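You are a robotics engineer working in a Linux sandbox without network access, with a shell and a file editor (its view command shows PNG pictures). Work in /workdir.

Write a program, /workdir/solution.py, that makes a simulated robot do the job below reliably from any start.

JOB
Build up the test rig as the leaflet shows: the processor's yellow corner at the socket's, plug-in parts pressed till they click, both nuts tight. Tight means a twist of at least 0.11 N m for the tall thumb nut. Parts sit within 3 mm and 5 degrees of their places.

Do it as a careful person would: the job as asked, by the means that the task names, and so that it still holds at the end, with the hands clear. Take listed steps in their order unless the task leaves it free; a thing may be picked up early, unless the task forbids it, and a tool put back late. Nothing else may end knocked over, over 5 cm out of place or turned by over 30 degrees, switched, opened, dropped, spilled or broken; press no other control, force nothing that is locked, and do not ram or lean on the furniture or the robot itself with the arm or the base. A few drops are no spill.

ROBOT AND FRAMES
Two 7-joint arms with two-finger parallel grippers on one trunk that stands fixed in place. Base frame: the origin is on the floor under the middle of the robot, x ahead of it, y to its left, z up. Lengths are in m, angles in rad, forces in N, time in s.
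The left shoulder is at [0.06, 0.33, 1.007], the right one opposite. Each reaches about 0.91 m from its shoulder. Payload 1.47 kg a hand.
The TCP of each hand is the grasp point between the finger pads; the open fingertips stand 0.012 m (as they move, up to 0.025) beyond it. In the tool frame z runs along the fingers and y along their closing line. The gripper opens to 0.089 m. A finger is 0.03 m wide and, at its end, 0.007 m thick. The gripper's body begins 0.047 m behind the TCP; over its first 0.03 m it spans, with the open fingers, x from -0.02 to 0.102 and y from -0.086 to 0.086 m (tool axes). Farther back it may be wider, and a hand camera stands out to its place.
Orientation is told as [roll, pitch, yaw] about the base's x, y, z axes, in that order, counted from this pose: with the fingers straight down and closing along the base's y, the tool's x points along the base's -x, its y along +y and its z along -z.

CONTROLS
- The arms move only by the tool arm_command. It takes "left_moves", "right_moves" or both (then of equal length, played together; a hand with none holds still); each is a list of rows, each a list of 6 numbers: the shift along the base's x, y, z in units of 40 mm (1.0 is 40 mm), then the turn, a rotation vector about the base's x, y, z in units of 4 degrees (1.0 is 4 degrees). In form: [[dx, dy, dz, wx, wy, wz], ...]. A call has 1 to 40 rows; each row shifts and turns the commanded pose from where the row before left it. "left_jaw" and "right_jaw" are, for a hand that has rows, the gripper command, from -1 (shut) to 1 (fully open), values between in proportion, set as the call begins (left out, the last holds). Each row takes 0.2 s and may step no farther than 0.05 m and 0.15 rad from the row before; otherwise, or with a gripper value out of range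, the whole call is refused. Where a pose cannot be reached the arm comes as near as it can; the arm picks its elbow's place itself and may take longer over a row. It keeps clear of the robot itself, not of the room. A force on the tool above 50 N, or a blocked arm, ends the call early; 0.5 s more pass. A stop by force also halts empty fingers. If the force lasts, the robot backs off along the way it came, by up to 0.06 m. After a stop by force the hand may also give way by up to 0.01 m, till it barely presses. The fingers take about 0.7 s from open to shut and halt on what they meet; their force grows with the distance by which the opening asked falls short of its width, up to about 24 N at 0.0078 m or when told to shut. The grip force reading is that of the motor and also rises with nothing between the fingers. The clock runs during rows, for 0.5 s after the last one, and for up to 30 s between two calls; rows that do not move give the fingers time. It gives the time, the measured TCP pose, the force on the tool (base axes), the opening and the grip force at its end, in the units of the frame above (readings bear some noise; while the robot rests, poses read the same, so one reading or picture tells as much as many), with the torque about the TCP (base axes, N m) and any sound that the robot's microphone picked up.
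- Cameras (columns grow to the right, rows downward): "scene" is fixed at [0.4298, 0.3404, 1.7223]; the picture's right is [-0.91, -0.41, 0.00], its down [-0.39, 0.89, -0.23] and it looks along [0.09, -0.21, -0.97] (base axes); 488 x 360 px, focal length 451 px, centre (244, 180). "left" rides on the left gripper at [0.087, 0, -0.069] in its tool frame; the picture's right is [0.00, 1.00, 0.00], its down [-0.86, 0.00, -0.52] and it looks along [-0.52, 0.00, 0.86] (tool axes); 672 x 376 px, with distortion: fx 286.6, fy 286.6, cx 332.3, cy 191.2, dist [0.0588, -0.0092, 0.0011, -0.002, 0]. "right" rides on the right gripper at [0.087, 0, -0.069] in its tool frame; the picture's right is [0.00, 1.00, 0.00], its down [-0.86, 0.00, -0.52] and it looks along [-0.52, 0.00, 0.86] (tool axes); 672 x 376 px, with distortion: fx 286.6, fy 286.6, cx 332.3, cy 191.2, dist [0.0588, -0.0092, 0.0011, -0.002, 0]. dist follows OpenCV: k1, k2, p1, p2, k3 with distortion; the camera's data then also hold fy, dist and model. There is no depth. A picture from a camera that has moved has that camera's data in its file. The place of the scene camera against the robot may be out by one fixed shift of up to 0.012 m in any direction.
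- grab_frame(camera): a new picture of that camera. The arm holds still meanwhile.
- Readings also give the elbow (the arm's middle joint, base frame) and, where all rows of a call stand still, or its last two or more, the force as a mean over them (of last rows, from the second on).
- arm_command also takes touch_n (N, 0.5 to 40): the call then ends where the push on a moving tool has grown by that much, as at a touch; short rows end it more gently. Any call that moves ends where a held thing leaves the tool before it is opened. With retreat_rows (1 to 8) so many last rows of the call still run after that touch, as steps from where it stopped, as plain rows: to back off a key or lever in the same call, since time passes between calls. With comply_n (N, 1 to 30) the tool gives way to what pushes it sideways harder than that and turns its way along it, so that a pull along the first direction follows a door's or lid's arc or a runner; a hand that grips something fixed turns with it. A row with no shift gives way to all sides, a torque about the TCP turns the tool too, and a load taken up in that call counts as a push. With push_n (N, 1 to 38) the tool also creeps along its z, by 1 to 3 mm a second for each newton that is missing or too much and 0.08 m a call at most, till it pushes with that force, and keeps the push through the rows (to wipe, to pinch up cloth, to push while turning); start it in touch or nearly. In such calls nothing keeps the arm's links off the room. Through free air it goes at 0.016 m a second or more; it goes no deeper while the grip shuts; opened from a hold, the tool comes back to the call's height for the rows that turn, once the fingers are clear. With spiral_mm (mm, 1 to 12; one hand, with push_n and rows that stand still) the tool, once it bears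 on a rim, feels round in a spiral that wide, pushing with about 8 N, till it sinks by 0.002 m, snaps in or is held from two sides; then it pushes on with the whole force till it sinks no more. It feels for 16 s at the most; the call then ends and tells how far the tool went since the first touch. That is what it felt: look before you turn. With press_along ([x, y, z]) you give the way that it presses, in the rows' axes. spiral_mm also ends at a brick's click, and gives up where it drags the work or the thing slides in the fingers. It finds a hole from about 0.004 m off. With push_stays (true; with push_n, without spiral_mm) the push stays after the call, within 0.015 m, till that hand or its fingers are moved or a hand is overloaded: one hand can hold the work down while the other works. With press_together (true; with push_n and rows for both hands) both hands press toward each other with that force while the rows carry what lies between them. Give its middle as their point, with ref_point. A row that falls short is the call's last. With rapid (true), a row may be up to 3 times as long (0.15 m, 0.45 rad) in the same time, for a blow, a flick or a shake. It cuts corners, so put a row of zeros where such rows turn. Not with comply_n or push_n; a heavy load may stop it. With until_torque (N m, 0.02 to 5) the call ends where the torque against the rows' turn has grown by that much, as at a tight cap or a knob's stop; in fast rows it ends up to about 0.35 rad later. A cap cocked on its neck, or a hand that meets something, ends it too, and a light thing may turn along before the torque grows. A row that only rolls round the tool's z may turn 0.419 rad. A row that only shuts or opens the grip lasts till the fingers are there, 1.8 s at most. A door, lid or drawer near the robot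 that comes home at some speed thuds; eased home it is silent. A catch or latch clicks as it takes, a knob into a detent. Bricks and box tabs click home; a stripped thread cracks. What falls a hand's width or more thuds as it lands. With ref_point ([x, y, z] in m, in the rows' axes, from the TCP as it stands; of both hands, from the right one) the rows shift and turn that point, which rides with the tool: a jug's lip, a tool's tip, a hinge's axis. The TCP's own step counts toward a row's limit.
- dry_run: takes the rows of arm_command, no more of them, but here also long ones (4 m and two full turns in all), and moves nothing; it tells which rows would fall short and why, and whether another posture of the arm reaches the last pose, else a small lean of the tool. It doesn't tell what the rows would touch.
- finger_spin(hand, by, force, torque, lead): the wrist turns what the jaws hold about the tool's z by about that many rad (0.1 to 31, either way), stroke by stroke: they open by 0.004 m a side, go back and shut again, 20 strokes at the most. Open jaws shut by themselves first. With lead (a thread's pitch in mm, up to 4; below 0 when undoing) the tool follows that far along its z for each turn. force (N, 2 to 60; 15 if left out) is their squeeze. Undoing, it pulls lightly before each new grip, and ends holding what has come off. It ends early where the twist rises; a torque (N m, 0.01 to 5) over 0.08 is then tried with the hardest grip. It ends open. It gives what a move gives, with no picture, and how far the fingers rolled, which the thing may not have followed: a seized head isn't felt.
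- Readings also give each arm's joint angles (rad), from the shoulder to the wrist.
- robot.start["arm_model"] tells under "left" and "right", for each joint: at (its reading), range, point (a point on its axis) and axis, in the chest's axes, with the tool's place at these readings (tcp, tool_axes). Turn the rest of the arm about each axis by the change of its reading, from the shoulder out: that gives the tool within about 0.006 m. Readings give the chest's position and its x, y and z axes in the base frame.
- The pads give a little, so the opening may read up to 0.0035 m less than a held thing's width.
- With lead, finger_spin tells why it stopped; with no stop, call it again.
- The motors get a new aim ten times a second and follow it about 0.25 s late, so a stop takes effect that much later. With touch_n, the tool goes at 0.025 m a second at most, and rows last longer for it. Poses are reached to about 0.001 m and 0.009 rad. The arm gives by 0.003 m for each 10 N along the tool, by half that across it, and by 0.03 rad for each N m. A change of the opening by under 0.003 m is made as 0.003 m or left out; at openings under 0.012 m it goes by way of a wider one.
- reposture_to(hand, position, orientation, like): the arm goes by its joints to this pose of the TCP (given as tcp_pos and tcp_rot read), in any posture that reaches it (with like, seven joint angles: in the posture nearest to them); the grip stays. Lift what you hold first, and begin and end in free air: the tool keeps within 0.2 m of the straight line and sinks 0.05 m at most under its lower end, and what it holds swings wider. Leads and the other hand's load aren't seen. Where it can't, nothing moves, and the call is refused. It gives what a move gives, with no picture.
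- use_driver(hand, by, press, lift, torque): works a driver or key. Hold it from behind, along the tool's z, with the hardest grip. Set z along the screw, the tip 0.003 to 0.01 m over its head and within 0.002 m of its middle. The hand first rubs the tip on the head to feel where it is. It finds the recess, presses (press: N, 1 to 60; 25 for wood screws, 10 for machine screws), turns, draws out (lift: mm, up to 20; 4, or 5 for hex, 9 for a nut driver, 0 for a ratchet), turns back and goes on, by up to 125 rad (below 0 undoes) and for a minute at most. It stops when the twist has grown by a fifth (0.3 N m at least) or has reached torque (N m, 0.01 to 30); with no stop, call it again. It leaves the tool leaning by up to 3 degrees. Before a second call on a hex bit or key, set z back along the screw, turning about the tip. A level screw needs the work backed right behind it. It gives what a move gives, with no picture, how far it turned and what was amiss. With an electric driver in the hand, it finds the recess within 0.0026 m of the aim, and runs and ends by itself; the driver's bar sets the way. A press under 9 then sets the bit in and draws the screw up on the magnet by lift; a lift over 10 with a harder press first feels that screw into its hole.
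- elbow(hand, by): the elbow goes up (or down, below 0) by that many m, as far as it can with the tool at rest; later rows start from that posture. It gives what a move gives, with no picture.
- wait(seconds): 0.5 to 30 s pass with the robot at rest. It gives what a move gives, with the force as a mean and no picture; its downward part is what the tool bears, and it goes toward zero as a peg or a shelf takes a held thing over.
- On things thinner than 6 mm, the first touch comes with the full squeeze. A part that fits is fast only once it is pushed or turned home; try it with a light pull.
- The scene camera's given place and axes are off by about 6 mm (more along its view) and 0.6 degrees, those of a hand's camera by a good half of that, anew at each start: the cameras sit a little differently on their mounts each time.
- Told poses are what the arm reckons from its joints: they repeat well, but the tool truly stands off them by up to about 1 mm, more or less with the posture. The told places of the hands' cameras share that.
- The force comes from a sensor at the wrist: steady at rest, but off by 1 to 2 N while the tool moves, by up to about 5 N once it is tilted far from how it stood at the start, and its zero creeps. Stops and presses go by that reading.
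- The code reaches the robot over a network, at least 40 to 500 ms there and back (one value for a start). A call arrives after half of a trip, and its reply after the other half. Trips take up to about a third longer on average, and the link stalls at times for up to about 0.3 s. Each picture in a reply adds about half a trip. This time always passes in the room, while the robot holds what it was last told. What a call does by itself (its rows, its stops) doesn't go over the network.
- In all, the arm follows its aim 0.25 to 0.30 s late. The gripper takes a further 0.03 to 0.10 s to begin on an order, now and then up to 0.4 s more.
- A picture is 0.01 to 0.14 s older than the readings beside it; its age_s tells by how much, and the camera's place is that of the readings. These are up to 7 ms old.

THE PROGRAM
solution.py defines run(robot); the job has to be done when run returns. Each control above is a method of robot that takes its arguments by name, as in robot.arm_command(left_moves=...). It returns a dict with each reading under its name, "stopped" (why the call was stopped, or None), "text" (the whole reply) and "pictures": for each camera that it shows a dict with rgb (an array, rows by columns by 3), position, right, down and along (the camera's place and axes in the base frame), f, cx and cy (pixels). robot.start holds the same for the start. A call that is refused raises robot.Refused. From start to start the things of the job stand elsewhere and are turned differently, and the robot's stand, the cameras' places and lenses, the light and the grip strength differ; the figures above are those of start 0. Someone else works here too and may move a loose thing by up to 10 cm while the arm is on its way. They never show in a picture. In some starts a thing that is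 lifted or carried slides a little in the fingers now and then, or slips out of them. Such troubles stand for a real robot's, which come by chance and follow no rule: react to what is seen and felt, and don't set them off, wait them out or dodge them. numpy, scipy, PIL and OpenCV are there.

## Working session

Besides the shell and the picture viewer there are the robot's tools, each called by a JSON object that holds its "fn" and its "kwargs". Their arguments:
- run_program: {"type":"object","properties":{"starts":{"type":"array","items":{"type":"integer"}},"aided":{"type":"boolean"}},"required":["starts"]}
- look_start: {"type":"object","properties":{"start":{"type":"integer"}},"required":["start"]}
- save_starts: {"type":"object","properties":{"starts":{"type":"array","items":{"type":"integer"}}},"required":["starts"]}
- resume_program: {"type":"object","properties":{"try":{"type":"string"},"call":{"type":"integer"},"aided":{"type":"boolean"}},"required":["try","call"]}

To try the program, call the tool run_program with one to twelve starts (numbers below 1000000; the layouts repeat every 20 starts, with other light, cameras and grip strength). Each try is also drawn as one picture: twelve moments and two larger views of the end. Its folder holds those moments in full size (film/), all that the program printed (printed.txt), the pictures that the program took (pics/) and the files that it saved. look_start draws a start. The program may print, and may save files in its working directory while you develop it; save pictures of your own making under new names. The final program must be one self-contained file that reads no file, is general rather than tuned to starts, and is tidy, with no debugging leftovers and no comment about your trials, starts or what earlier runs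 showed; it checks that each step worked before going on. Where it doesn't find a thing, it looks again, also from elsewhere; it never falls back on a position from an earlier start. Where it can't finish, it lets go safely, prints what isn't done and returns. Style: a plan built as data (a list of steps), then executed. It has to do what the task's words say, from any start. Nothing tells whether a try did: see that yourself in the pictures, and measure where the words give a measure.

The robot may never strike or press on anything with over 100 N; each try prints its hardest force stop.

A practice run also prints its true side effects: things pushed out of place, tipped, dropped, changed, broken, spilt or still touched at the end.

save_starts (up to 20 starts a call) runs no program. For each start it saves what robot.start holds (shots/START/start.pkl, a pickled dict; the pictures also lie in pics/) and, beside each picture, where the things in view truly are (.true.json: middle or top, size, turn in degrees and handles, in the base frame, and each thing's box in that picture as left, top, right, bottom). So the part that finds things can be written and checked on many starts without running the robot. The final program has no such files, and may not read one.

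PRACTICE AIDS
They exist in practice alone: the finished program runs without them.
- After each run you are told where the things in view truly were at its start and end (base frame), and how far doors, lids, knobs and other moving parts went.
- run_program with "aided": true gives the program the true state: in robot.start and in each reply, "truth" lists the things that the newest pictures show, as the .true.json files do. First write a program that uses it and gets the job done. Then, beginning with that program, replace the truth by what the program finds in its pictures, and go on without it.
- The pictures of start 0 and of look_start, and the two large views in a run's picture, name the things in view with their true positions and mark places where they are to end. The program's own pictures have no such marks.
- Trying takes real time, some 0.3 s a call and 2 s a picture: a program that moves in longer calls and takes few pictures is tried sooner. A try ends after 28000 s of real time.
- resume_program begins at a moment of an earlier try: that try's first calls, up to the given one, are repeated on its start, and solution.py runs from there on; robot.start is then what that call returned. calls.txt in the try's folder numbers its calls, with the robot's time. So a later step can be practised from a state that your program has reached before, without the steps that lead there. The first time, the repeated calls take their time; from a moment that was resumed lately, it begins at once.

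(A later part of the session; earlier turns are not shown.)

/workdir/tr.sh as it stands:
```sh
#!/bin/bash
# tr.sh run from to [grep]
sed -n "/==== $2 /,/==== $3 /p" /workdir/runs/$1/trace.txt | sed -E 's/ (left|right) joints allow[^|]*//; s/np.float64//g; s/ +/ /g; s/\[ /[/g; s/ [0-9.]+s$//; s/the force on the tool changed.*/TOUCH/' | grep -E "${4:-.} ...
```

{"fn": "run_program", "kwargs": {"starts": [0,11,2,5], "aided": true}}

```text
start 0: the program ran to its end; ended at 2562 s after 1315 calls; force stops 2, the hardest at 66 N; side effects: rig clock on the floor; picture: runs/008_start0/film.png
truly, at the start (base frame, m): test rig middle [0.565, 0.115, 0.76], turned -90.0 degrees; test processor middle [0.426, -0.039, 0.76], turned -91.0 degrees; processor cooler middle [0.551, -0.09, 0.752], turned 20.0 degrees; memory module middle [0.545, 0.324, 0.765], turned 178.0 degrees; memory module middle [0.587, 0.322, 0.765], turned 178.0 degrees; graphics card middle [0.679, 0.319, 0.783], turned -92.0 degrees; network card middle [0.628, 0.355, 0.778], turned -92.0 degrees; flash drive middle [0.63, 0.274, 0.788], turned -92.0 degrees; round beeper middle [0.446, 0.37, 0.758], turned -92.0 degrees; start module middle [0.443, 0.29, 0.759], turned -92.0 degrees; code display middle [0.494, 0.369, 0.765], turned -92.0 degrees; clock module middle [0.492, 0.289, 0.765], turned -92.0 degrees; square heat sink middle [0.412, 0.15, 0.747], turned -100.0 degrees; long heat sink middle [0.746, -0.027, 0.746], turned 117.0 degrees; tall thumb nut middle [0.405, -0.09, 0.764], turned 89.0 degrees; tall thumb nut middle [0.442, -0.126, 0.764], turned 89.0 degrees
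truly, at the end (base frame, m): test rig middle [0.565, 0.115, 0.76], turned -90.0 degrees; processor cooler middle [0.551, -0.09, 0.752], turned 20.0 degrees; memory module middle [0.535, 0.031, 0.778], turned -90.0 degrees; graphics card middle [0.673, 0.124, 0.815], turned -87.0 degrees; network card middle [0.619, 0.156, 0.822], turned -87.0 degrees; flash drive middle [0.632, 0.076, 0.835], turned -87.0 degrees; round beeper middle [0.437, 0.157, 0.85], turned -87.0 degrees; start module middle [0.441, 0.078, 0.855], turned -87.0 degrees; code display middle [0.485, 0.159, 0.844], turned -87.0 degrees; clock module middle [-0.016, 0.326, 0.003], turned -103.0 degrees; long heat sink middle [0.746, -0.027, 0.746], turned 117.0 degrees
N (the readings are from after the stop); the commanded pose is now the measured one
clock module: stopped in row 2 (left hand): the force on the tool passed its limit at 66 N (the readings are from after the stop); the commanded pose is now the measured one
clock module: the rig is not where it was
clock module: the rig cannot be found
clock module: the rig cannot be found
clock module: the rig cannot be found
clock module: the rig cannot be found
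clock module: the rig cannot be found
not done: clock module
code display: the rig cannot be found
code display: the rig cannot be found
code display: the rig cannot be found
code display: the rig cannot be found
code display: the rig cannot be found
code display: the rig cannot be found
code display: the rig cannot be found
code display: the rig cannot be found
not done: code display
start module: the rig cannot be found
start module: the rig cannot be found
start module: the rig cannot be found
start module: the rig cannot be found
start module: the rig cannot be found
start module: stopped (left hand): the held thing left the tool; the commanded pose is now the measured one
start module: the rig cannot be found
start module: the rig cannot be found
not done: start module
beeper: the rig cannot be found
beeper: the rig cannot be found
beeper: the rig cannot be found
beeper: the rig cannot be found
beeper: the rig cannot be found
beeper: the rig cannot be found
beeper: the rig cannot be found
beeper: the rig cannot be found
not done: beeper
graphics card: the rig cannot be found
graphics card: the rig cannot be found
graphics card: the rig cannot be found
graphics card: the rig cannot be found
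graphics card: the rig cannot be found
graphics card: the rig cannot be found
graphics card: the rig cannot be found
graphics card: the rig cannot be found
not done: graphics card
network card: the rig cannot be found
network card: the rig cannot be found
network card: the rig cannot be found
network card: the rig cannot be found
network card: the rig cannot be found
network card: the rig cannot be found
network card: the rig cannot be found
network card: the rig cannot be found
not done: network card
flash drive: the rig cannot be found
flash drive: the rig cannot be found
flash drive: the rig cannot be found
flash drive: the rig cannot be found
flash drive: the rig cannot be found
flash drive: the rig cannot be found
flash drive: the rig cannot be found
flash drive: the rig cannot be found
not done: flash drive
cpu 517

start 11: the program ran to its end; ended at 1308 s after 749 calls; force stops 0; side effects: none; picture: runs/008_start11/film.png
truly, at the start (base frame, m): test rig middle [0.381, -0.03, 0.76], turned -93.0 degrees; test processor middle [0.275, -0.207, 0.76], turned -90.0 degrees; processor cooler middle [0.36, -0.214, 0.752], turned -89.0 degrees; memory module middle [0.36, 0.183, 0.765], turned -178.0 degrees; memory module middle [0.402, 0.184, 0.765], turned -178.0 degrees; graphics card middle [0.494, 0.188, 0.783], turned -88.0 degrees; network card middle [0.441, 0.219, 0.778], turned -88.0 degrees; flash drive middle [0.448, 0.139, 0.788], turned -88.0 degrees; round beeper middle [0.258, 0.222, 0.758], turned -88.0 degrees; start module middle [0.261, 0.142, 0.759], turned -88.0 degrees; code display middle [0.306, 0.224, 0.765], turned -88.0 degrees; clock module middle [0.309, 0.144, 0.765], turned -88.0 degrees; square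 heat sink middle [0.538, -0.195, 0.747], turned 85.0 degrees; long heat sink middle [0.419, -0.288, 0.746], turned 95.0 degrees; tall thumb nut middle [0.255, -0.258, 0.764], turned 90.0 degrees; tall thumb nut middle [0.293, -0.294, 0.764], turned 90.0 degrees
truly, at the end (base frame, m): test rig middle [0.38, -0.03, 0.76], turned -93.0 degrees; processor cooler middle [0.344, -0.016, 0.779], turned 87.0 degrees; memory module middle [0.345, -0.112, 0.778], turned -93.0 degrees; memory module middle [0.346, -0.09, 0.778], turned -93.0 degrees; graphics card middle [0.475, -0.023, 0.796], turned -93.0 degrees; network card middle [0.438, 0.017, 0.791], turned -93.0 degrees; flash drive middle [0.442, -0.106, 0.801], turned -93.0 degrees; round beeper middle [0.288, 0.048, 0.771], turned -93.0 degrees; start module middle [0.257, 0.034, 0.747], turned -87.0 degrees; code display middle [0.283, -0.021, 0.778], turned -93.0 degrees; clock module middle [0.304, 0.144, 0.765], turned -88.0 degrees; square heat sink middle [0.434, -0.055, 0.767], turned 87.0 degrees; long heat sink middle [0.396, -0.019, 0.769], turned 87.0 degrees; tall thumb nut middle [0.347, 0.026, 0.787], turned 17.0 degrees; tall thumb nut middle [0.342, -0.058, 0.787], turned 63.0 degrees; cooler fan middle [0.344, -0.016, 0.794], turned 87.0 degrees
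long heat sink: the long heat sink lies otherwise than planned
square heat sink: the square heat sink is not where it was
cooler: the cooler cannot be found
cooler: the cooler cannot be found
cooler: the cooler cannot be found
cooler: the cooler cannot be found
cooler: the cooler cannot be found
clock module: the fingers did not close on the clock module as planned
clock module: the fingers did not close on the clock module as planned
clock module: the fingers did not close on the clock module as planned
clock module: the fingers did not close on the clock module as planned
clock module: the fingers did not close on the clock module as planned
clock module: the fingers did not close on the clock module as planned
clock module: the fingers did not close on the clock module as planned
clock module: the fingers did not close on the clock module as planned
not done: clock module
start module: the fingers did not close on the start module as planned
start module: the fingers did not close on the start module as planned
start module: the fingers did not close on the start module as planned
start module: the fingers did not close on the start module as planned
start module: the fingers did not close on the start module as planned
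start module: the fingers did not close on the start module as planned
start module: the fingers did not close on the start module as planned
start module: the fingers did not close on the start module as planned
not done: start module
cpu 191

start 2: the program ran to its end; ended at 1049 s after 445 calls; force stops 1, the hardest at 50 N; side effects: none; picture: runs/008_start2/film.png
truly, at the start (base frame, m): test rig middle [0.459, 0.067, 0.76], turned -87.0 degrees; test processor middle [0.307, -0.102, 0.76], turned -86.0 degrees; processor cooler middle [0.497, -0.118, 0.752], turned -115.0 degrees; memory module middle [0.462, 0.286, 0.765], turned -180.0 degrees; memory module middle [0.504, 0.286, 0.765], turned -180.0 degrees; graphics card middle [0.597, 0.286, 0.783], turned -90.0 degrees; network card middle [0.545, 0.32, 0.778], turned -90.0 degrees; flash drive middle [0.55, 0.239, 0.788], turned -90.0 degrees; round beeper middle [0.362, 0.328, 0.758], turned -90.0 degrees; start module middle [0.363, 0.248, 0.759], turned -90.0 degrees; code display middle [0.41, 0.328, 0.765], turned -90.0 degrees; clock module middle [0.411, 0.248, 0.765], turned -90.0 degrees; square heat sink middle [0.639, 0.026, 0.747], turned 44.0 degrees; long heat sink middle [0.694, -0.142, 0.746], turned 102.0 degrees; tall thumb nut middle [0.291, -0.154, 0.764], turned 94.0 degrees; tall thumb nut middle [0.332, -0.187, 0.764], turned 94.0 degrees
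truly, at the end (base frame, m): test rig middle [0.459, 0.067, 0.76], turned -87.0 degrees; processor cooler middle [0.423, 0.077, 0.779], turned -87.0 degrees; memory module middle [0.433, -0.019, 0.781], turned -87.0 degrees; memory module middle [0.432, 0.003, 0.778], turned -87.0 degrees; graphics card middle [0.654, 0.124, 0.789], turned -85.0 degrees; network card middle [0.599, 0.154, 0.798], turned -85.0 degrees; flash drive middle [0.615, 0.069, 0.806], turned -88.0 degrees; round beeper middle [0.417, 0.149, 0.825], turned -85.0 degrees; code display middle [0.466, 0.149, 0.822], turned -90.0 degrees; clock module middle [0.363, 0.026, 0.778], turned -88.0 degrees; square heat sink middle [0.515, 0.047, 0.767], turned 3.0 degrees; long heat sink middle [0.735, -0.19, 0.746], turned 103.0 degrees; tall thumb nut middle [0.425, 0.035, 0.787], turned 72.0 degrees; steel thumb nut middle [0.565, 0.605, 0.747], turned 90.0 degrees; server lid middle [0.6, 0.485, 0.754], turned 0.0 degrees; processor holder middle [0.309, -0.14, 0.749], turned -86.0 degrees
ay to take the long heat sink
long heat sink: there is no way to take the long heat sink
long heat sink: there is no way to take the long heat sink
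long heat sink: there is no way to take the long heat sink
long heat sink: there is no way to take the long heat sink
not done: long heat sink
code display: the holder is not where it was
code display: there is no way to take the code display
code display: there is no way to take the code display
code display: there is no way to take the code display
code display: there is no way to take the code display
code display: there is no way to take the code display
code display: there is no way to take the code display
code display: there is no way to take the code display
not done: code display
start module: there is no way to take the start module
start module: there is no way to take the start module
start module: there is no way to take the start module
start module: there is no way to take the start module
start module: there is no way to take the start module
start module: there is no way to take the start module
start module: there is no way to take the start module
start module: there is no way to take the start module
not done: start module
beeper: there is no way to take the beeper
beeper: there is no way to take the beeper
beeper: there is no way to take the beeper
beeper: there is no way to take the beeper
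beeper: there is no way to take the beeper
beeper: there is no way to take the beeper
beeper: there is no way to take the beeper
beeper: there is no way to take the beeper
not done: beeper
graphics card: the holder is not where it was
graphics card: the holder is not where it was
graphics card: the holder is not where it was
graphics card: the holder is not where it was
graphics card: the holder is not where it was
graphics card: the holder is not where it was
graphics card: the holder is not where it was
graphics card: the holder is not where it was
not done: graphics card
network card: the holder is not where it was
network card: the holder is not where it was
network card: the holder is not where it was
network card: the holder is not where it was
network card: the holder is not where it was
network card: the fingers met something on the way to the network card
network card: the fingers met something on the way to the network card
network card: the fingers met something on the way to the network card
not done: network card
flash drive: the flash drive is not in its place
not done: flash drive
cpu 399

start 5: the program ran to its end; ended at 2842 s after 1173 calls; force stops 0; side effects: none; picture: runs/008_start5/film.png
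truly, at the start (base frame, m): test rig middle [0.546, -0.032, 0.76], turned -89.0 degrees; test processor middle [0.443, -0.204, 0.76], turned -93.0 degrees; processor cooler middle [0.535, -0.218, 0.752], turned -91.0 degrees; memory module middle [0.567, 0.181, 0.765], turned 176.0 degrees; memory module middle [0.609, 0.178, 0.765], turned 176.0 degrees; graphics card middle [0.701, 0.172, 0.783], turned -94.0 degrees; network card middle [0.651, 0.209, 0.778], turned -94.0 degrees; flash drive middle [0.65, 0.128, 0.788], turned -94.0 degrees; round beeper middle [0.47, 0.23, 0.758], turned -94.0 degrees; start module middle [0.465, 0.15, 0.759], turned -94.0 degrees; code display middle [0.517, 0.227, 0.765], turned -94.0 degrees; clock module middle [0.513, 0.147, 0.765], turned -94.0 degrees; square heat sink middle [0.702, -0.016, 0.747], turned -15.0 degrees; long heat sink middle [0.715, -0.196, 0.746], turned 51.0 degrees; tall thumb nut middle [0.421, -0.254, 0.764], turned 87.0 degrees; tall thumb nut middle [0.457, -0.292, 0.764], turned 87.0 degrees
truly, at the end (base frame, m): test rig middle [0.546, -0.033, 0.76], turned -89.0 degrees; memory module middle [0.517, -0.117, 0.778], turned -89.0 degrees; memory module middle [0.517, -0.095, 0.779], turned -89.0 degrees; graphics card middle [0.659, -0.02, 0.814], turned -88.0 degrees; network card middle [0.605, 0.013, 0.821], turned -88.0 degrees; flash drive middle [0.617, -0.067, 0.834], turned -88.0 degrees; round beeper middle [0.423, 0.017, 0.848], turned -88.0 degrees; start module middle [0.426, -0.063, 0.854], turned -88.0 degrees; code display middle [0.471, 0.019, 0.842], turned -88.0 degrees; clock module middle [0.545, 0.221, 0.743], turned 144.0 degrees; square heat sink middle [0.601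, -0.054, 0.767], turned 1.0 degrees; long heat sink middle [0.715, -0.196, 0.746], turned 51.0 degrees; processor holder middle [0.441, -0.242, 0.749], turned -93.0 degrees; steel thumb nut middle [0.635, 0.54, 0.747], turned 90.0 degrees; steel thumb nut middle [0.665, 0.505, 0.747], turned 90.0 degrees; drive comb middle [0.65, 0.625, 0.748], turned -90.0 degrees
 take the long heat sink
long heat sink: there is no way to take the long heat sink
not done: long heat sink
clock module: the left arm fell short
clock module: the left arm fell short
clock module: the left arm fell short
clock module: the left arm fell short
clock module: the left arm fell short
clock module: the left arm fell short
clock module: the left arm fell short
clock module: the left arm fell short
not done: clock module
code display: the holder is not where it was
code display: the holder cannot be found
code display: the holder cannot be found
code display: the holder cannot be found
code display: the holder cannot be found
code display: the holder cannot be found
code display: the holder cannot be found
code display: the holder cannot be found
not done: code display
start module: the holder cannot be found
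start module: the holder cannot be found
start module: the holder cannot be found
start module: the holder cannot be found
start module: the holder cannot be found
start module: the holder cannot be found
start module: the holder cannot be found
start module: the holder cannot be found
not done: start module
beeper: the holder cannot be found
beeper: the holder cannot be found
beeper: the holder cannot be found
beeper: the holder cannot be found
beeper: the holder cannot be found
beeper: the holder cannot be found
beeper: the holder cannot be found
beeper: the holder cannot be found
not done: beeper
graphics card: the holder cannot be found
graphics card: the holder cannot be found
graphics card: the holder cannot be found
graphics card: the holder cannot be found
graphics card: the holder cannot be found
graphics card: the holder cannot be found
graphics card: the holder cannot be found
graphics card: the holder cannot be found
not done: graphics card
network card: the holder cannot be found
network card: the holder cannot be found
network card: the holder cannot be found
network card: the holder cannot be found
network card: the holder cannot be found
network card: the holder cannot be found
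network card: the holder cannot be found
network card: the holder cannot be found
not done: network card
flash drive: the holder cannot be found
flash drive: the holder cannot be found
flash drive: the holder cannot be found
flash drive: the holder cannot be found
flash drive: the holder cannot be found
flash drive: the holder cannot be found
flash drive: the holder cannot be found
flash drive: the holder cannot be found
not done: flash drive
cpu 753
```

```bash
cd /workdir; for s in 11 0 2 5; do ./tr.sh 008_start$s 9 10 "jaw.: -1|fit_held" 150 | head -4; done;  ./tr.sh 008_start11 10 11 "jaw.: -1|fit_held" 150 | head -2;./tr.sh 008_start11 11 12 "jaw.: -1|fit_held" 150 | head -4; echo; ./tr.sh 008_start5 9 10 . 150 | head -32
```

```text
420 920s arm_ l {'left_jaw': -1.0} [308. 142.8 784.3] F [-1. -0.2 1.1] w 5.3 
 fit#309 fit_held clock module q0.20 n84 [-0.08 0.09 -0.03 -0.01 -0.05 -0.01]
432 933s arm_ l {'left_jaw': -1.0} [306.8 143. 783.6] F [-0.6 -0.1 0.9] w 5.3 
 fit#316 fit_held clock module q0.24 n86 [0.18 0.12 -0.01 -0.01 0.01 -0.01]
349 873s arm_ l {'left_jaw': -1.0} [490. 288.9 783.3] F [1.8 0.1 0.1] w 5.0 
 fit#234 fit_held clock module q0.43 n83 [-0.48 0.2 -0.07 -0.01 -0.21 -0. ]
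276 729s arm_ l {'left_jaw': -1.0} [409.2 248.1 783.5] F [0.8 0.4 0.3] w 4.8 stops so far: 1, the hardest at 50 N
 fit#265 fit_held clock module q0.55 n86 [-0.2 0.43 0.02 -0. -0.02 -0.02]
272 793s arm_ l {'left_jaw': -1.0} [512.5 145.8 783. ] F [0.2 -0.1 0.9] w 5.1 
 fit#261 fit_held clock module q0.37 n81 [0.22 0.23 -0.02 -0. -0.01 -0.01]
516 1025s arm_ l {'left_jaw': -1.0} [302. 223.3 784.9] F [-0.7 -0.1 1. ] w 5.7 
 fit#365 fit_held code display q0.36 n44 [0.09 0.01 0.03 -0.01 -0.01 -0. ]
546 1062s arm_ l {'left_jaw': -1.0} [257.1 141.6 782.3] F [-1.3 -0.2 1. ] w 14.1 
 fit#395 fit_held start module q0.13 n80 [0.22 -0. 0.02 0. 0.05 0. ]
558 1074s arm_ l {'left_jaw': -1.0} [257. 141.6 782.2] F [-1.4 0. 0.6] w 14.1 
 fit#402 fit_held start module q0.17 n80 [0.18 -0.02 0.02 0. 0.04 0. ]

==== 9 clock module (call 262)
 route ('left', (1.0), 'w', 5.8, 'lean', 0, 0, 'yaw', 86, 91, 19.8, 13.8, array([450.55, -69.66, 760.01]))
263 778s arm_ l [518. -116.7 875.1] F [0. -0.2 0.7] w 8.1 
264 781s repo l [511.3 147.9 875.6] F [-0.1 -0.3 0.3] w 8.1 
265 782s arm_ l {'left_jaw': -0.55} [511.6 147.2 875.7] F [-0.3 -0.2 0.7] w 20.1 
266 pic left ([0.513, 0.147, 0.765], -94.0)
 fit#255 track holder q0.88 n2567 [0.21 0.53 -1.51 -0.18 -0.06 -0.03]
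 fit#256 sight clock module q0.85 n197 [-0.2 -0.1 -0. 0. -0. 1.25]
267 785s arm_ l [512.6 146.7 821.9] F [-0.2 -0.2 0.6] w 20.1 
268 pic left ([0.513, 0.147, 0.765], -94.0)
 fit#257 track holder q0.83 n1763 [-0.1 -0.39 -1.14 -0.11 -0.06 0.08]
 fit#258 sight clock module q0.81 n182 [-0.24 0.36 0. -0. -0. 0.22]
269 788s arm_ l [512. 146.8 811.3] F [-0.2 -0.2 0.5] w 20.1 
270 pic left ([0.513, 0.147, 0.765], -94.0)
 fit#259 track holder q0.82 n1600 [0.31 0.02 -1.04 -0.06 -0.08 0.01]
 fit#260 sight clock module q0.70 n172 [-0.19 -1.33 -0.01 0. -0.01 0.47]
271 792s arm_ l {'touch_n': 3.0} [512.3 145.7 782.8] F [-0.4 0.3 0.9] w 20.1 
272 793s arm_ l {'left_jaw': -1.0} [512.5 145.8 783. ] F [0.2 -0.1 0.9] w 5.1 
273 pic left ([0.513, 0.147, 0.766], -92.0)
 fit#261 fit_held clock module q0.37 n81 [0.22 0.23 -0.02 -0. -0.01 -0.01]
274 797s arm_ l [511.7 145.5 886.1] F [-0.3 -0.1 -5.2] w 5.7 
275 798s repo l [448.5 -71.3 888.9] F [-0.4 -0.1 0.4] w 5.1 
276 pic left ([0.449, -0.069, 0.87], -89.0)
 * held 0.32 0.47 [0.12 -0.06 -10.69] 0.2
 fit#268 track rig q0.33 n4096 [0.62 -0.88 0.85 0.02 -0.14 -0.04]
277 802s arm_ l [447.1 -72.8 837.3] F [-6.4 1. 12.3] w 4.8 
278 804s arm_ l [447.4 -73. 837.3] F [-11.3 1.7 17.5] w 5.1 
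!!!! clock module: the left arm fell short
279 806s arm_ l [451.7 -67.9 887.8] F [-0.2 -0.6 0.2] w 4.8 
280 807s arm_ l [447.5 -73.5 896.9] F [-0.4 -0.2 0.6] w 4.8 
281 808s repo l [449.4 -71.3 896.5] F [-0.4 -0.5 0.4] w 4.8 
282 pic left ([0.45, -0.07, 0.879], -89.0)
```

```bash
cd /workdir && ls && wc -l src/*.py dev/*.py && cat mk.sh tr.sh && ls runs runs/008*
```

```text
__pycache__
dev
mk.sh
pics
runs
shots
solution.py
src
start0
tab.py
tr.sh
v
   101 src/a_geom.py
   183 src/b_arm.py
    87 src/c_shapes.py
   111 src/d_models.py
   191 src/e_vision.py
   101 src/f_search.py
    63 src/g_plan.py
   171 src/h_grasp.py
   214 src/i_bench.py
   197 src/j_work.py
    21 dev/ba0.py
    58 dev/ba1.py
     8 dev/ba2.py
    30 dev/cam.py
    23 dev/col.py
    13 dev/e1.py
    20 dev/e2.py
    32 dev/e3.py
    55 dev/e4.py
    19 dev/e5.py
     8 dev/ed.py
    16 dev/lay.py
    76 dev/ld.py
    19 dev/m_fin.py
    52 dev/m_loose.py
    60 dev/m_pad.py
    30 dev/m_rig.py
    11 dev/m_rim.py
    62 dev/mf.py
    14 dev/sh.py
    16 dev/sheet.py
    10 dev/t1.py
    11 dev/t2.py
    13 dev/t3.py
    18 dev/t4.py
    13 dev/t_det.py
    87 dev/tail.py
    29 dev/xlib.py
  2243 total
#!/bin/bash
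# usage: mk.sh [until] [state.pkl] | mk.sh final
cd /workdir
if [ "$1" = final ]; then cat src/*.py > solution.py; else
( cat src/*.py; sed "s#@UNTIL@#${1:-99}#; s#@STATE@#$2#" dev/tail.py ) > solution.py; fi
python -m py_compile solution.py && wc -l solution.py
#!/bin/bash
# tr.sh run from to [grep]
sed -n "/==== $2 /,/==== $3 /p" /workdir/runs/$1/trace.txt | sed -E 's/ (left|right) joints allow[^|]*//; s/np.float64//g; s/ +/ /g; s/\[ /[/g; s/ [0-9.]+s$//; s/the force on the tool changed.*/TOUCH/' | grep -E "${4:-.}" | cut -c1-${5:-200}
runs:
002_start0
003_start11
004_start11
005_start11
006_start0
006_start13
006_start17
006_start4
006_start6
006_start9
007_start0
007_start11
007_start2
007_start5
008_start0
008_start11
008_start2
008_start5

runs/008_start0:
calls.txt
film
film.png
fits.pkl
p100.png
p1001.png
p1004.png
p1006.png
p1008.png
p1011.png
p1013.png
p1015.png
p1017.png
p1019.png
p102.png
p1022.png
p1024.png
p1026.png
p1029.png
p1031.png
p1033.png
p1035.png
p1037.png
p1040.png
p1042.png
p1044.png
p1047.png
p1049.png
p105.png
p1051.png
p1053.png
p1055.png
p1058.png
p1060.png
p1062.png
p1065.png
p1067.png
p1069.png
p107.png
p1071.png
p1073.png
p1076.png
p1078.png
p1080.png
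p1083.png
p1085.png
p1087.png
p1089.png
p109.png
p1091.png
p1094.png
p1096.png
p1098.png
p1101.png
p1103.png
p1105.png
p1107.png
p1109.png
p1112.png
p1114.png
p1116.png
p1119.png
p112.png
p1121.png
p1123.png
p1125.png
p1127.png
p1130.png
p1132.png
p1134.png
p1137.png
p1139.png
p114.png
p1141.png
p1143.png
p1145.png
p1148.png
p1150.png
p1152.png
p1155.png
p1157.png
p1159.png
p116.png
p1161.png
p1163.png
p1166.png
p1168.png
p1170.png
p1173.png
p1175.png
p1177.png
p1179.png
p1181.png
p1184.png
p1186.png
p1188.png
p119.png
p1191.png
p1193.png
p1195.png
p1197.png
p1199.png
p12.png
p1202.png
p1204.png
p1206.png
p1209.png
p121.png
p1211.png
p1213.png
p1215.png
p1217.png
p1220.png
p1222.png
p1224.png
p1227.png
p1229.png
p123.png
p1231.png
p1233.png
p1235.png
p1238.png
p1240.png
p1242.png
p1245.png
p1247.png
p1249.png
p1251.png
p1253.png
p1256.png
p1258.png
p126.png
p1260.png
p1263.png
p1265.png
p1267.png
p1269.png
p1271.png
p1274.png
p1276.png
p1278.png
p128.png
p1281.png
p1283.png
p1285.png
p1287.png
p1289.png
p1292.png
p1294.png
p1296.png
p1299.png
p130.png
p1301.png
p1303.png
p1305.png
p1307.png
p1310.png
p1312.png
p1314.png
p133.png
p135.png
p137.png
p14.png
p140.png
p142.png
p144.png
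p147.png
p149.png
p151.png
p154.png
p156.png
p158.png
p16.png
p161.png
p163.png
p165.png
p168.png
p170.png
p172.png
p175.png
p177.png
p179.png
p182.png
p184.png
p186.png
p189.png
p19.png
p191.png
p193.png
p196.png
p198.png
p200.png
p204.png
p206.png
p208.png
p211.png
p214.png
p216.png
p218.png
p22.png
p226.png
p231.png
p233.png
p235.png
p238.png
p241.png
p243.png
p245.png
p25.png
p256.png
p261.png
p263.png
p265.png
p268.png
p271.png
p273.png
p275.png
p283.png
p287.png
p289.png
p29.png
p291.png
p294.png
p297.png
p299.png
p301.png
p313.png
p317.png
p319.png
p32.png
p321.png
p324.png
p327.png
p329.png
p331.png
p339.png
p343.png
p345.png
p347.png
p35.png
p350.png
p353.png
p358.png
p360.png
p365.png
p367.png
p370.png
p372.png
p374.png
p376.png
p378.png
p38.png
p381.png
p383.png
p385.png
p388.png
p390.png
p392.png
p394.png
p396.png
p399.png
p4.png
p40.png
p401.png
p403.png
p406.png
p408.png
p410.png
p412.png
p414.png
p417.png
p419.png
p42.png
p421.png
p424.png
p426.png
p428.png
p430.png
p432.png
p435.png
p437.png
p439.png
p442.png
p444.png
p446.png
p448.png
p45.png
p450.png
p453.png
p455.png
p457.png
p460.png
p462.png
p464.png
p466.png
p468.png
p471.png
p473.png
p475.png
p478.png
p48.png
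p480.png
p482.png
p484.png
p486.png
p489.png
p491.png
p493.png
p496.png
p498.png
p50.png
p500.png
p502.png
p504.png
p507.png
p509.png
p511.png
p514.png
p516.png
p518.png
p52.png
p520.png
p522.png
p525.png
p527.png
p529.png
p532.png
p534.png
p536.png
p538.png
p540.png
p543.png
p545.png
p547.png
p550.png
p552.png
p554.png
p556.png
p558.png
p561.png
p563.png
p565.png
p568.png
p570.png
p572.png
p574.png
p576.png
p579.png
p581.png
p583.png
p586.png
p588.png
p590.png
p592.png
p594.png
p597.png
p599.png
p6.png
p60.png
p601.png
p604.png
p606.png
p608.png
p610.png
p612.png
p615.png
p617.png
p619.png
p622.png
p624.png
p626.png
p628.png
p630.png
p633.png
p635.png
p637.png
p64.png
p640.png
p642.png
p644.png
p646.png
p648.png
p651.png
p653.png
p655.png
p658.png
p66.png
p660.png
p662.png
p664.png
p666.png
p669.png
p671.png
p673.png
p676.png
p678.png
p68.png
p680.png
p682.png
p684.png
p687.png
p689.png
p691.png
p694.png
p696.png
p698.png
p700.png
p702.png
p705.png
p707.png
p709.png
p71.png
p711.png
p713.png
p716.png
p718.png
p720.png
p723.png
p725.png
p727.png
p729.png
p731.png
p734.png
p736.png
p738.png
p74.png
p741.png
p743.png
p745.png
p747.png
p749.png
p752.png
p754.png
p756.png
p759.png
p76.png
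p761.png
p763.png
p765.png
p767.png
p770.png
p772.png
p774.png
p777.png
p779.png
p78.png
p781.png
p783.png
p785.png
p788.png
p790.png
p792.png
p795.png
p797.png
p799.png
p8.png
p801.png
p803.png
p806.png
p808.png
p810.png
p813.png
p815.png
p817.png
p819.png
p821.png
p824.png
p826.png
p828.png
p831.png
p833.png
p835.png
p837.png
p839.png
p842.png
p844.png
p846.png
p849.png
p851.png
p853.png
p855.png
p857.png
p860.png
p862.png
p864.png
p867.png
p869.png
p87.png
p871.png
p873.png
p875.png
p878.png
p880.png
p882.png
p885.png
p887.png
p889.png
p891.png
p893.png
p896.png
p898.png
p900.png
p903.png
p905.png
p907.png
p909.png
p91.png
p911.png
p914.png
p916.png
p918.png
p921.png
p923.png
p925.png
p927.png
p929.png
p93.png
p932.png
p934.png
p936.png
p939.png
p941.png
p943.png
p945.png
p947.png
p95.png
p950.png
p952.png
p954.png
p957.png
p959.png
p961.png
p963.png
p965.png
p968.png
p970.png
p972.png
p975.png
p977.png
p979.png
p98.png
p981.png
p983.png
p986.png
p988.png
p990.png
p993.png
p995.png
p997.png
p999.png
pics
printed.txt
solution.py
state0.pkl
state1.pkl
state10.pkl
state11.pkl
state12.pkl
state13.pkl
state14.pkl
state15.pkl
state2.pkl
state3.pkl
state4.pkl
state5.pkl
state6.pkl
state7.pkl
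state8.pkl
state9.pkl
trace.txt

runs/008_start11:
calls.txt
film
film.png
fits.pkl
p101.png
p103.png
p105.png
p108.png
p111.png
p113.png
p115.png
p12.png
p127.png
p131.png
p133.png
p135.png
p138.png
p14.png
p141.png
p143.png
p145.png
p152.png
p156.png
p158.png
p16.png
p160.png
p164.png
p166.png
p168.png
p171.png
p173.png
p175.png
p178.png
p180.png
p182.png
p185.png
p187.png
p189.png
p19.png
p192.png
p194.png
p196.png
p199.png
p201.png
p203.png
p206.png
p208.png
p210.png
p213.png
p215.png
p217.png
p22.png
p220.png
p222.png
p224.png
p227.png
p229.png
p231.png
p234.png
p236.png
p238.png
p241.png
p243.png
p245.png
p248.png
p25.png
p251.png
p253.png
p255.png
p263.png
p268.png
p270.png
p272.png
p275.png
p278.png
p280.png
p282.png
p29.png
p294.png
p299.png
p301.png
p303.png
p306.png
p309.png
p311.png
p313.png
p32.png
p321.png
p325.png
p327.png
p329.png
p332.png
p335.png
p337.png
p339.png
p349.png
p35.png
p354.png
p356.png
p358.png
p361.png
p364.png
p366.png
p368.png
p38.png
p380.png
p384.png
p386.png
p388.png
p391.png
p394.png
p396.png
p398.png
p4.png
p410.png
p414.png
p416.png
p418.png
p42.png
p421.png
p426.png
p428.png
p430.png
p433.png
p438.png
p44.png
p440.png
p442.png
p445.png
p450.png
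p452.png
p454.png
p457.png
p46.png
p462.png
p464.png
p466.png
p469.png
p474.png
p476.png
p478.png
p481.png
p486.png
p488.png
p49.png
p490.png
p493.png
p498.png
p500.png
p502.png
p505.png
p510.png
p512.png
p514.png
p517.png
p52.png
p520.png
p522.png
p524.png
p536.png
p540.png
p542.png
p544.png
p547.png
p552.png
p554.png
p556.png
p559.png
p564.png
p566.png
p568.png
p571.png
p576.png
p578.png
p580.png
p583.png
p588.png
p590.png
p592.png
p595.png
p6.png
p600.png
p602.png
p604.png
p607.png
p612.png
p614.png
p616.png
p619.png
p62.png
p624.png
p626.png
p628.png
p631.png
p637.png
p639.png
p64.png
p641.png
p644.png
p647.png
p649.png
p651.png
p659.png
p66.png
p664.png
p666.png
p668.png
p671.png
p674.png
p676.png
p678.png
p69.png
p690.png
p694.png
p696.png
p698.png
p701.png
p704.png
p706.png
p708.png
p719.png
p72.png
p722.png
p724.png
p726.png
p729.png
p732.png
p734.png
p736.png
p74.png
p748.png
p76.png
p8.png
p85.png
p90.png
p92.png
p96.png
p98.png
pics
printed.txt
solution.py
state0.pkl
state1.pkl
state10.pkl
state11.pkl
state12.pkl
state13.pkl
state14.pkl
state15.pkl
state2.pkl
state3.pkl
state4.pkl
state5.pkl
state6.pkl
state7.pkl
state8.pkl
state9.pkl
trace.txt

runs/008_start2:
calls.txt
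film
film.png
fits.pkl
p102.png
p106.png
p108.png
p110.png
p113.png
p116.png
p118.png
p12.png
p120.png
p128.png
p133.png
p135.png
p137.png
p14.png
p140.png
p143.png
p145.png
p147.png
p158.png
p16.png
p163.png
p165.png
p167.png
p170.png
p173.png
p175.png
p177.png
p185.png
p189.png
p19.png
p191.png
p193.png
p196.png
p199.png
p201.png
p203.png
p211.png
p216.png
p218.png
p22.png
p220.png
p223.png
p226.png
p228.png
p230.png
p238.png
p242.png
p244.png
p246.png
p249.png
p25.png
p252.png
p254.png
p256.png
p266.png
p270.png
p272.png
p274.png
p277.png
p280.png
p282.png
p284.png
p29.png
p295.png
p299.png
p301.png
p303.png
p305.png
p307.png
p309.png
p313.png
p315.png
p317.png
p32.png
p321.png
p323.png
p325.png
p328.png
p330.png
p332.png
p335.png
p337.png
p339.png
p342.png
p344.png
p346.png
p349.png
p35.png
p351.png
p353.png
p356.png
p358.png
p360.png
p363.png
p365.png
p367.png
p370.png
p372.png
p374.png
p377.png
p379.png
p381.png
p384.png
p386.png
p388.png
p39.png
p391.png
p393.png
p396.png
p398.png
p4.png
p400.png
p403.png
p405.png
p407.png
p41.png
p410.png
p412.png
p414.png
p417.png
p419.png
p421.png
p426.png
p428.png
p430.png
p435.png
p437.png
p439.png
p444.png
p45.png
p47.png
p51.png
p53.png
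p55.png
p58.png
p6.png
p61.png
p63.png
p65.png
p74.png
p79.png
p8.png
p81.png
p83.png
p86.png
p89.png
p91.png
p93.png
pics
printed.txt
solution.py
state0.pkl
state1.pkl
state10.pkl
state11.pkl
state12.pkl
state13.pkl
state14.pkl
state15.pkl
state2.pkl
state3.pkl
state4.pkl
state5.pkl
state6.pkl
state7.pkl
state8.pkl
state9.pkl
trace.txt

runs/008_start5:
calls.txt
film
film.png
fits.pkl
p100.png
p1001.png
p1003.png
p1006.png
p1008.png
p1010.png
p1013.png
p1015.png
p1017.png
p1019.png
p1021.png
p1024.png
p1026.png
p1028.png
p103.png
p1031.png
p1033.png
p1035.png
p1037.png
p1039.png
p1042.png
p1044.png
p1046.png
p1049.png
p1051.png
p1053.png
p1055.png
p1057.png
p106.png
p1060.png
p1062.png
p1064.png
p1067.png
p1069.png
p1071.png
p1073.png
p1075.png
p1078.png
p108.png
p1080.png
p1082.png
p1085.png
p1087.png
p1089.png
p1091.png
p1093.png
p1096.png
p1098.png
p110.png
p1100.png
p1103.png
p1105.png
p1107.png
p1109.png
p1111.png
p1114.png
p1116.png
p1118.png
p1121.png
p1123.png
p1125.png
p1127.png
p1129.png
p1132.png
p1134.png
p1136.png
p1139.png
p1141.png
p1143.png
p1145.png
p1147.png
p1150.png
p1152.png
p1154.png
p1157.png
p1159.png
p1161.png
p1163.png
p1165.png
p1168.png
p1170.png
p1172.png
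p12.png
p121.png
p125.png
p127.png
p129.png
p132.png
p135.png
p137.png
p139.png
p14.png
p149.png
p153.png
p155.png
p157.png
p16.png
p160.png
p163.png
p165.png
p167.png
p179.png
p183.png
p185.png
p187.png
p19.png
p190.png
p193.png
p195.png
p197.png
p207.png
p212.png
p214.png
p216.png
p219.png
p22.png
p222.png
p224.png
p226.png
p236.png
p240.png
p242.png
p244.png
p247.png
p25.png
p250.png
p252.png
p254.png
p262.png
p266.png
p268.png
p270.png
p273.png
p276.png
p282.png
p288.png
p29.png
p294.png
p300.png
p306.png
p312.png
p318.png
p32.png
p325.png
p328.png
p330.png
p332.png
p334.png
p336.png
p340.png
p342.png
p344.png
p347.png
p349.png
p35.png
p351.png
p353.png
p355.png
p358.png
p360.png
p362.png
p365.png
p367.png
p369.png
p371.png
p373.png
p376.png
p378.png
p380.png
p383.png
p385.png
p387.png
p389.png
p39.png
p391.png
p394.png
p396.png
p398.png
p4.png
p401.png
p403.png
p405.png
p407.png
p409.png
p41.png
p412.png
p414.png
p416.png
p419.png
p421.png
p423.png
p425.png
p427.png
p43.png
p430.png
p432.png
p434.png
p437.png
p439.png
p441.png
p443.png
p445.png
p448.png
p450.png
p452.png
p455.png
p457.png
p459.png
p46.png
p461.png
p463.png
p466.png
p468.png
p470.png
p473.png
p475.png
p477.png
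p479.png
p481.png
p484.png
p486.png
p488.png
p49.png
p491.png
p493.png
p495.png
p497.png
p499.png
p502.png
p504.png
p506.png
p509.png
p51.png
p511.png
p513.png
p515.png
p517.png
p520.png
p522.png
p524.png
p527.png
p529.png
p53.png
p531.png
p533.png
p535.png
p538.png
p540.png
p542.png
p545.png
p547.png
p549.png
p551.png
p553.png
p556.png
p558.png
p560.png
p563.png
p565.png
p567.png
p569.png
p571.png
p574.png
p576.png
p578.png
p581.png
p583.png
p585.png
p587.png
p589.png
p592.png
p594.png
p596.png
p599.png
p6.png
p601.png
p603.png
p605.png
p607.png
p610.png
p612.png
p614.png
p617.png
p619.png
p621.png
p623.png
p625.png
p628.png
p630.png
p632.png
p635.png
p637.png
p639.png
p641.png
p643.png
p646.png
p648.png
p65.png
p650.png
p653.png
p655.png
p657.png
p659.png
p661.png
p664.png
p666.png
p668.png
p671.png
p673.png
p675.png
p677.png
p679.png
p682.png
p684.png
p686.png
p689.png
p69.png
p691.png
p693.png
p695.png
p697.png
p700.png
p702.png
p704.png
p707.png
p709.png
p71.png
p711.png
p713.png
p715.png
p718.png
p720.png
p722.png
p725.png
p727.png
p729.png
p73.png
p731.png
p733.png
p736.png
p738.png
p740.png
p743.png
p745.png
p747.png
p749.png
p751.png
p754.png
p756.png
p758.png
p76.png
p761.png
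p763.png
p765.png
p767.png
p769.png
p772.png
p774.png
p776.png
p779.png
p781.png
p783.png
p785.png
p787.png
p79.png
p790.png
p792.png
p794.png
p797.png
p799.png
p8.png
p801.png
p803.png
p805.png
p808.png
p81.png
p810.png
p812.png
p815.png
p817.png
p819.png
p821.png
p823.png
p826.png
p828.png
p83.png
p830.png
p833.png
p835.png
p837.png
p839.png
p841.png
p844.png
p846.png
p848.png
p851.png
p853.png
p855.png
p857.png
p859.png
p862.png
p864.png
p866.png
p869.png
p871.png
p873.png
p875.png
p877.png
p880.png
p882.png
p884.png
p887.png
p889.png
p891.png
p893.png
p895.png
p898.png
p900.png
p902.png
p905.png
p907.png
p909.png
p911.png
p913.png
p916.png
p918.png
p92.png
p920.png
p923.png
p925.png
p927.png
p929.png
p931.png
p934.png
p936.png
p938.png
p941.png
p943.png
p945.png
p947.png
p949.png
p952.png
p954.png
p956.png
p959.png
p96.png
p961.png
p963.png
p965.png
p967.png
p970.png
p972.png
p974.png
p977.png
p979.png
p98.png
p981.png
p983.png
p985.png
p988.png
p990.png
p992.png
p995.png
p997.png
p999.png
pics
printed.txt
solution.py
state0.pkl
state1.pkl
state10.pkl
state11.pkl
state12.pkl
state13.pkl
state14.pkl
state15.pkl
state2.pkl
state3.pkl
state4.pkl
state5.pkl
state6.pkl
state7.pkl
state8.pkl
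state9.pkl
trace.txt
```

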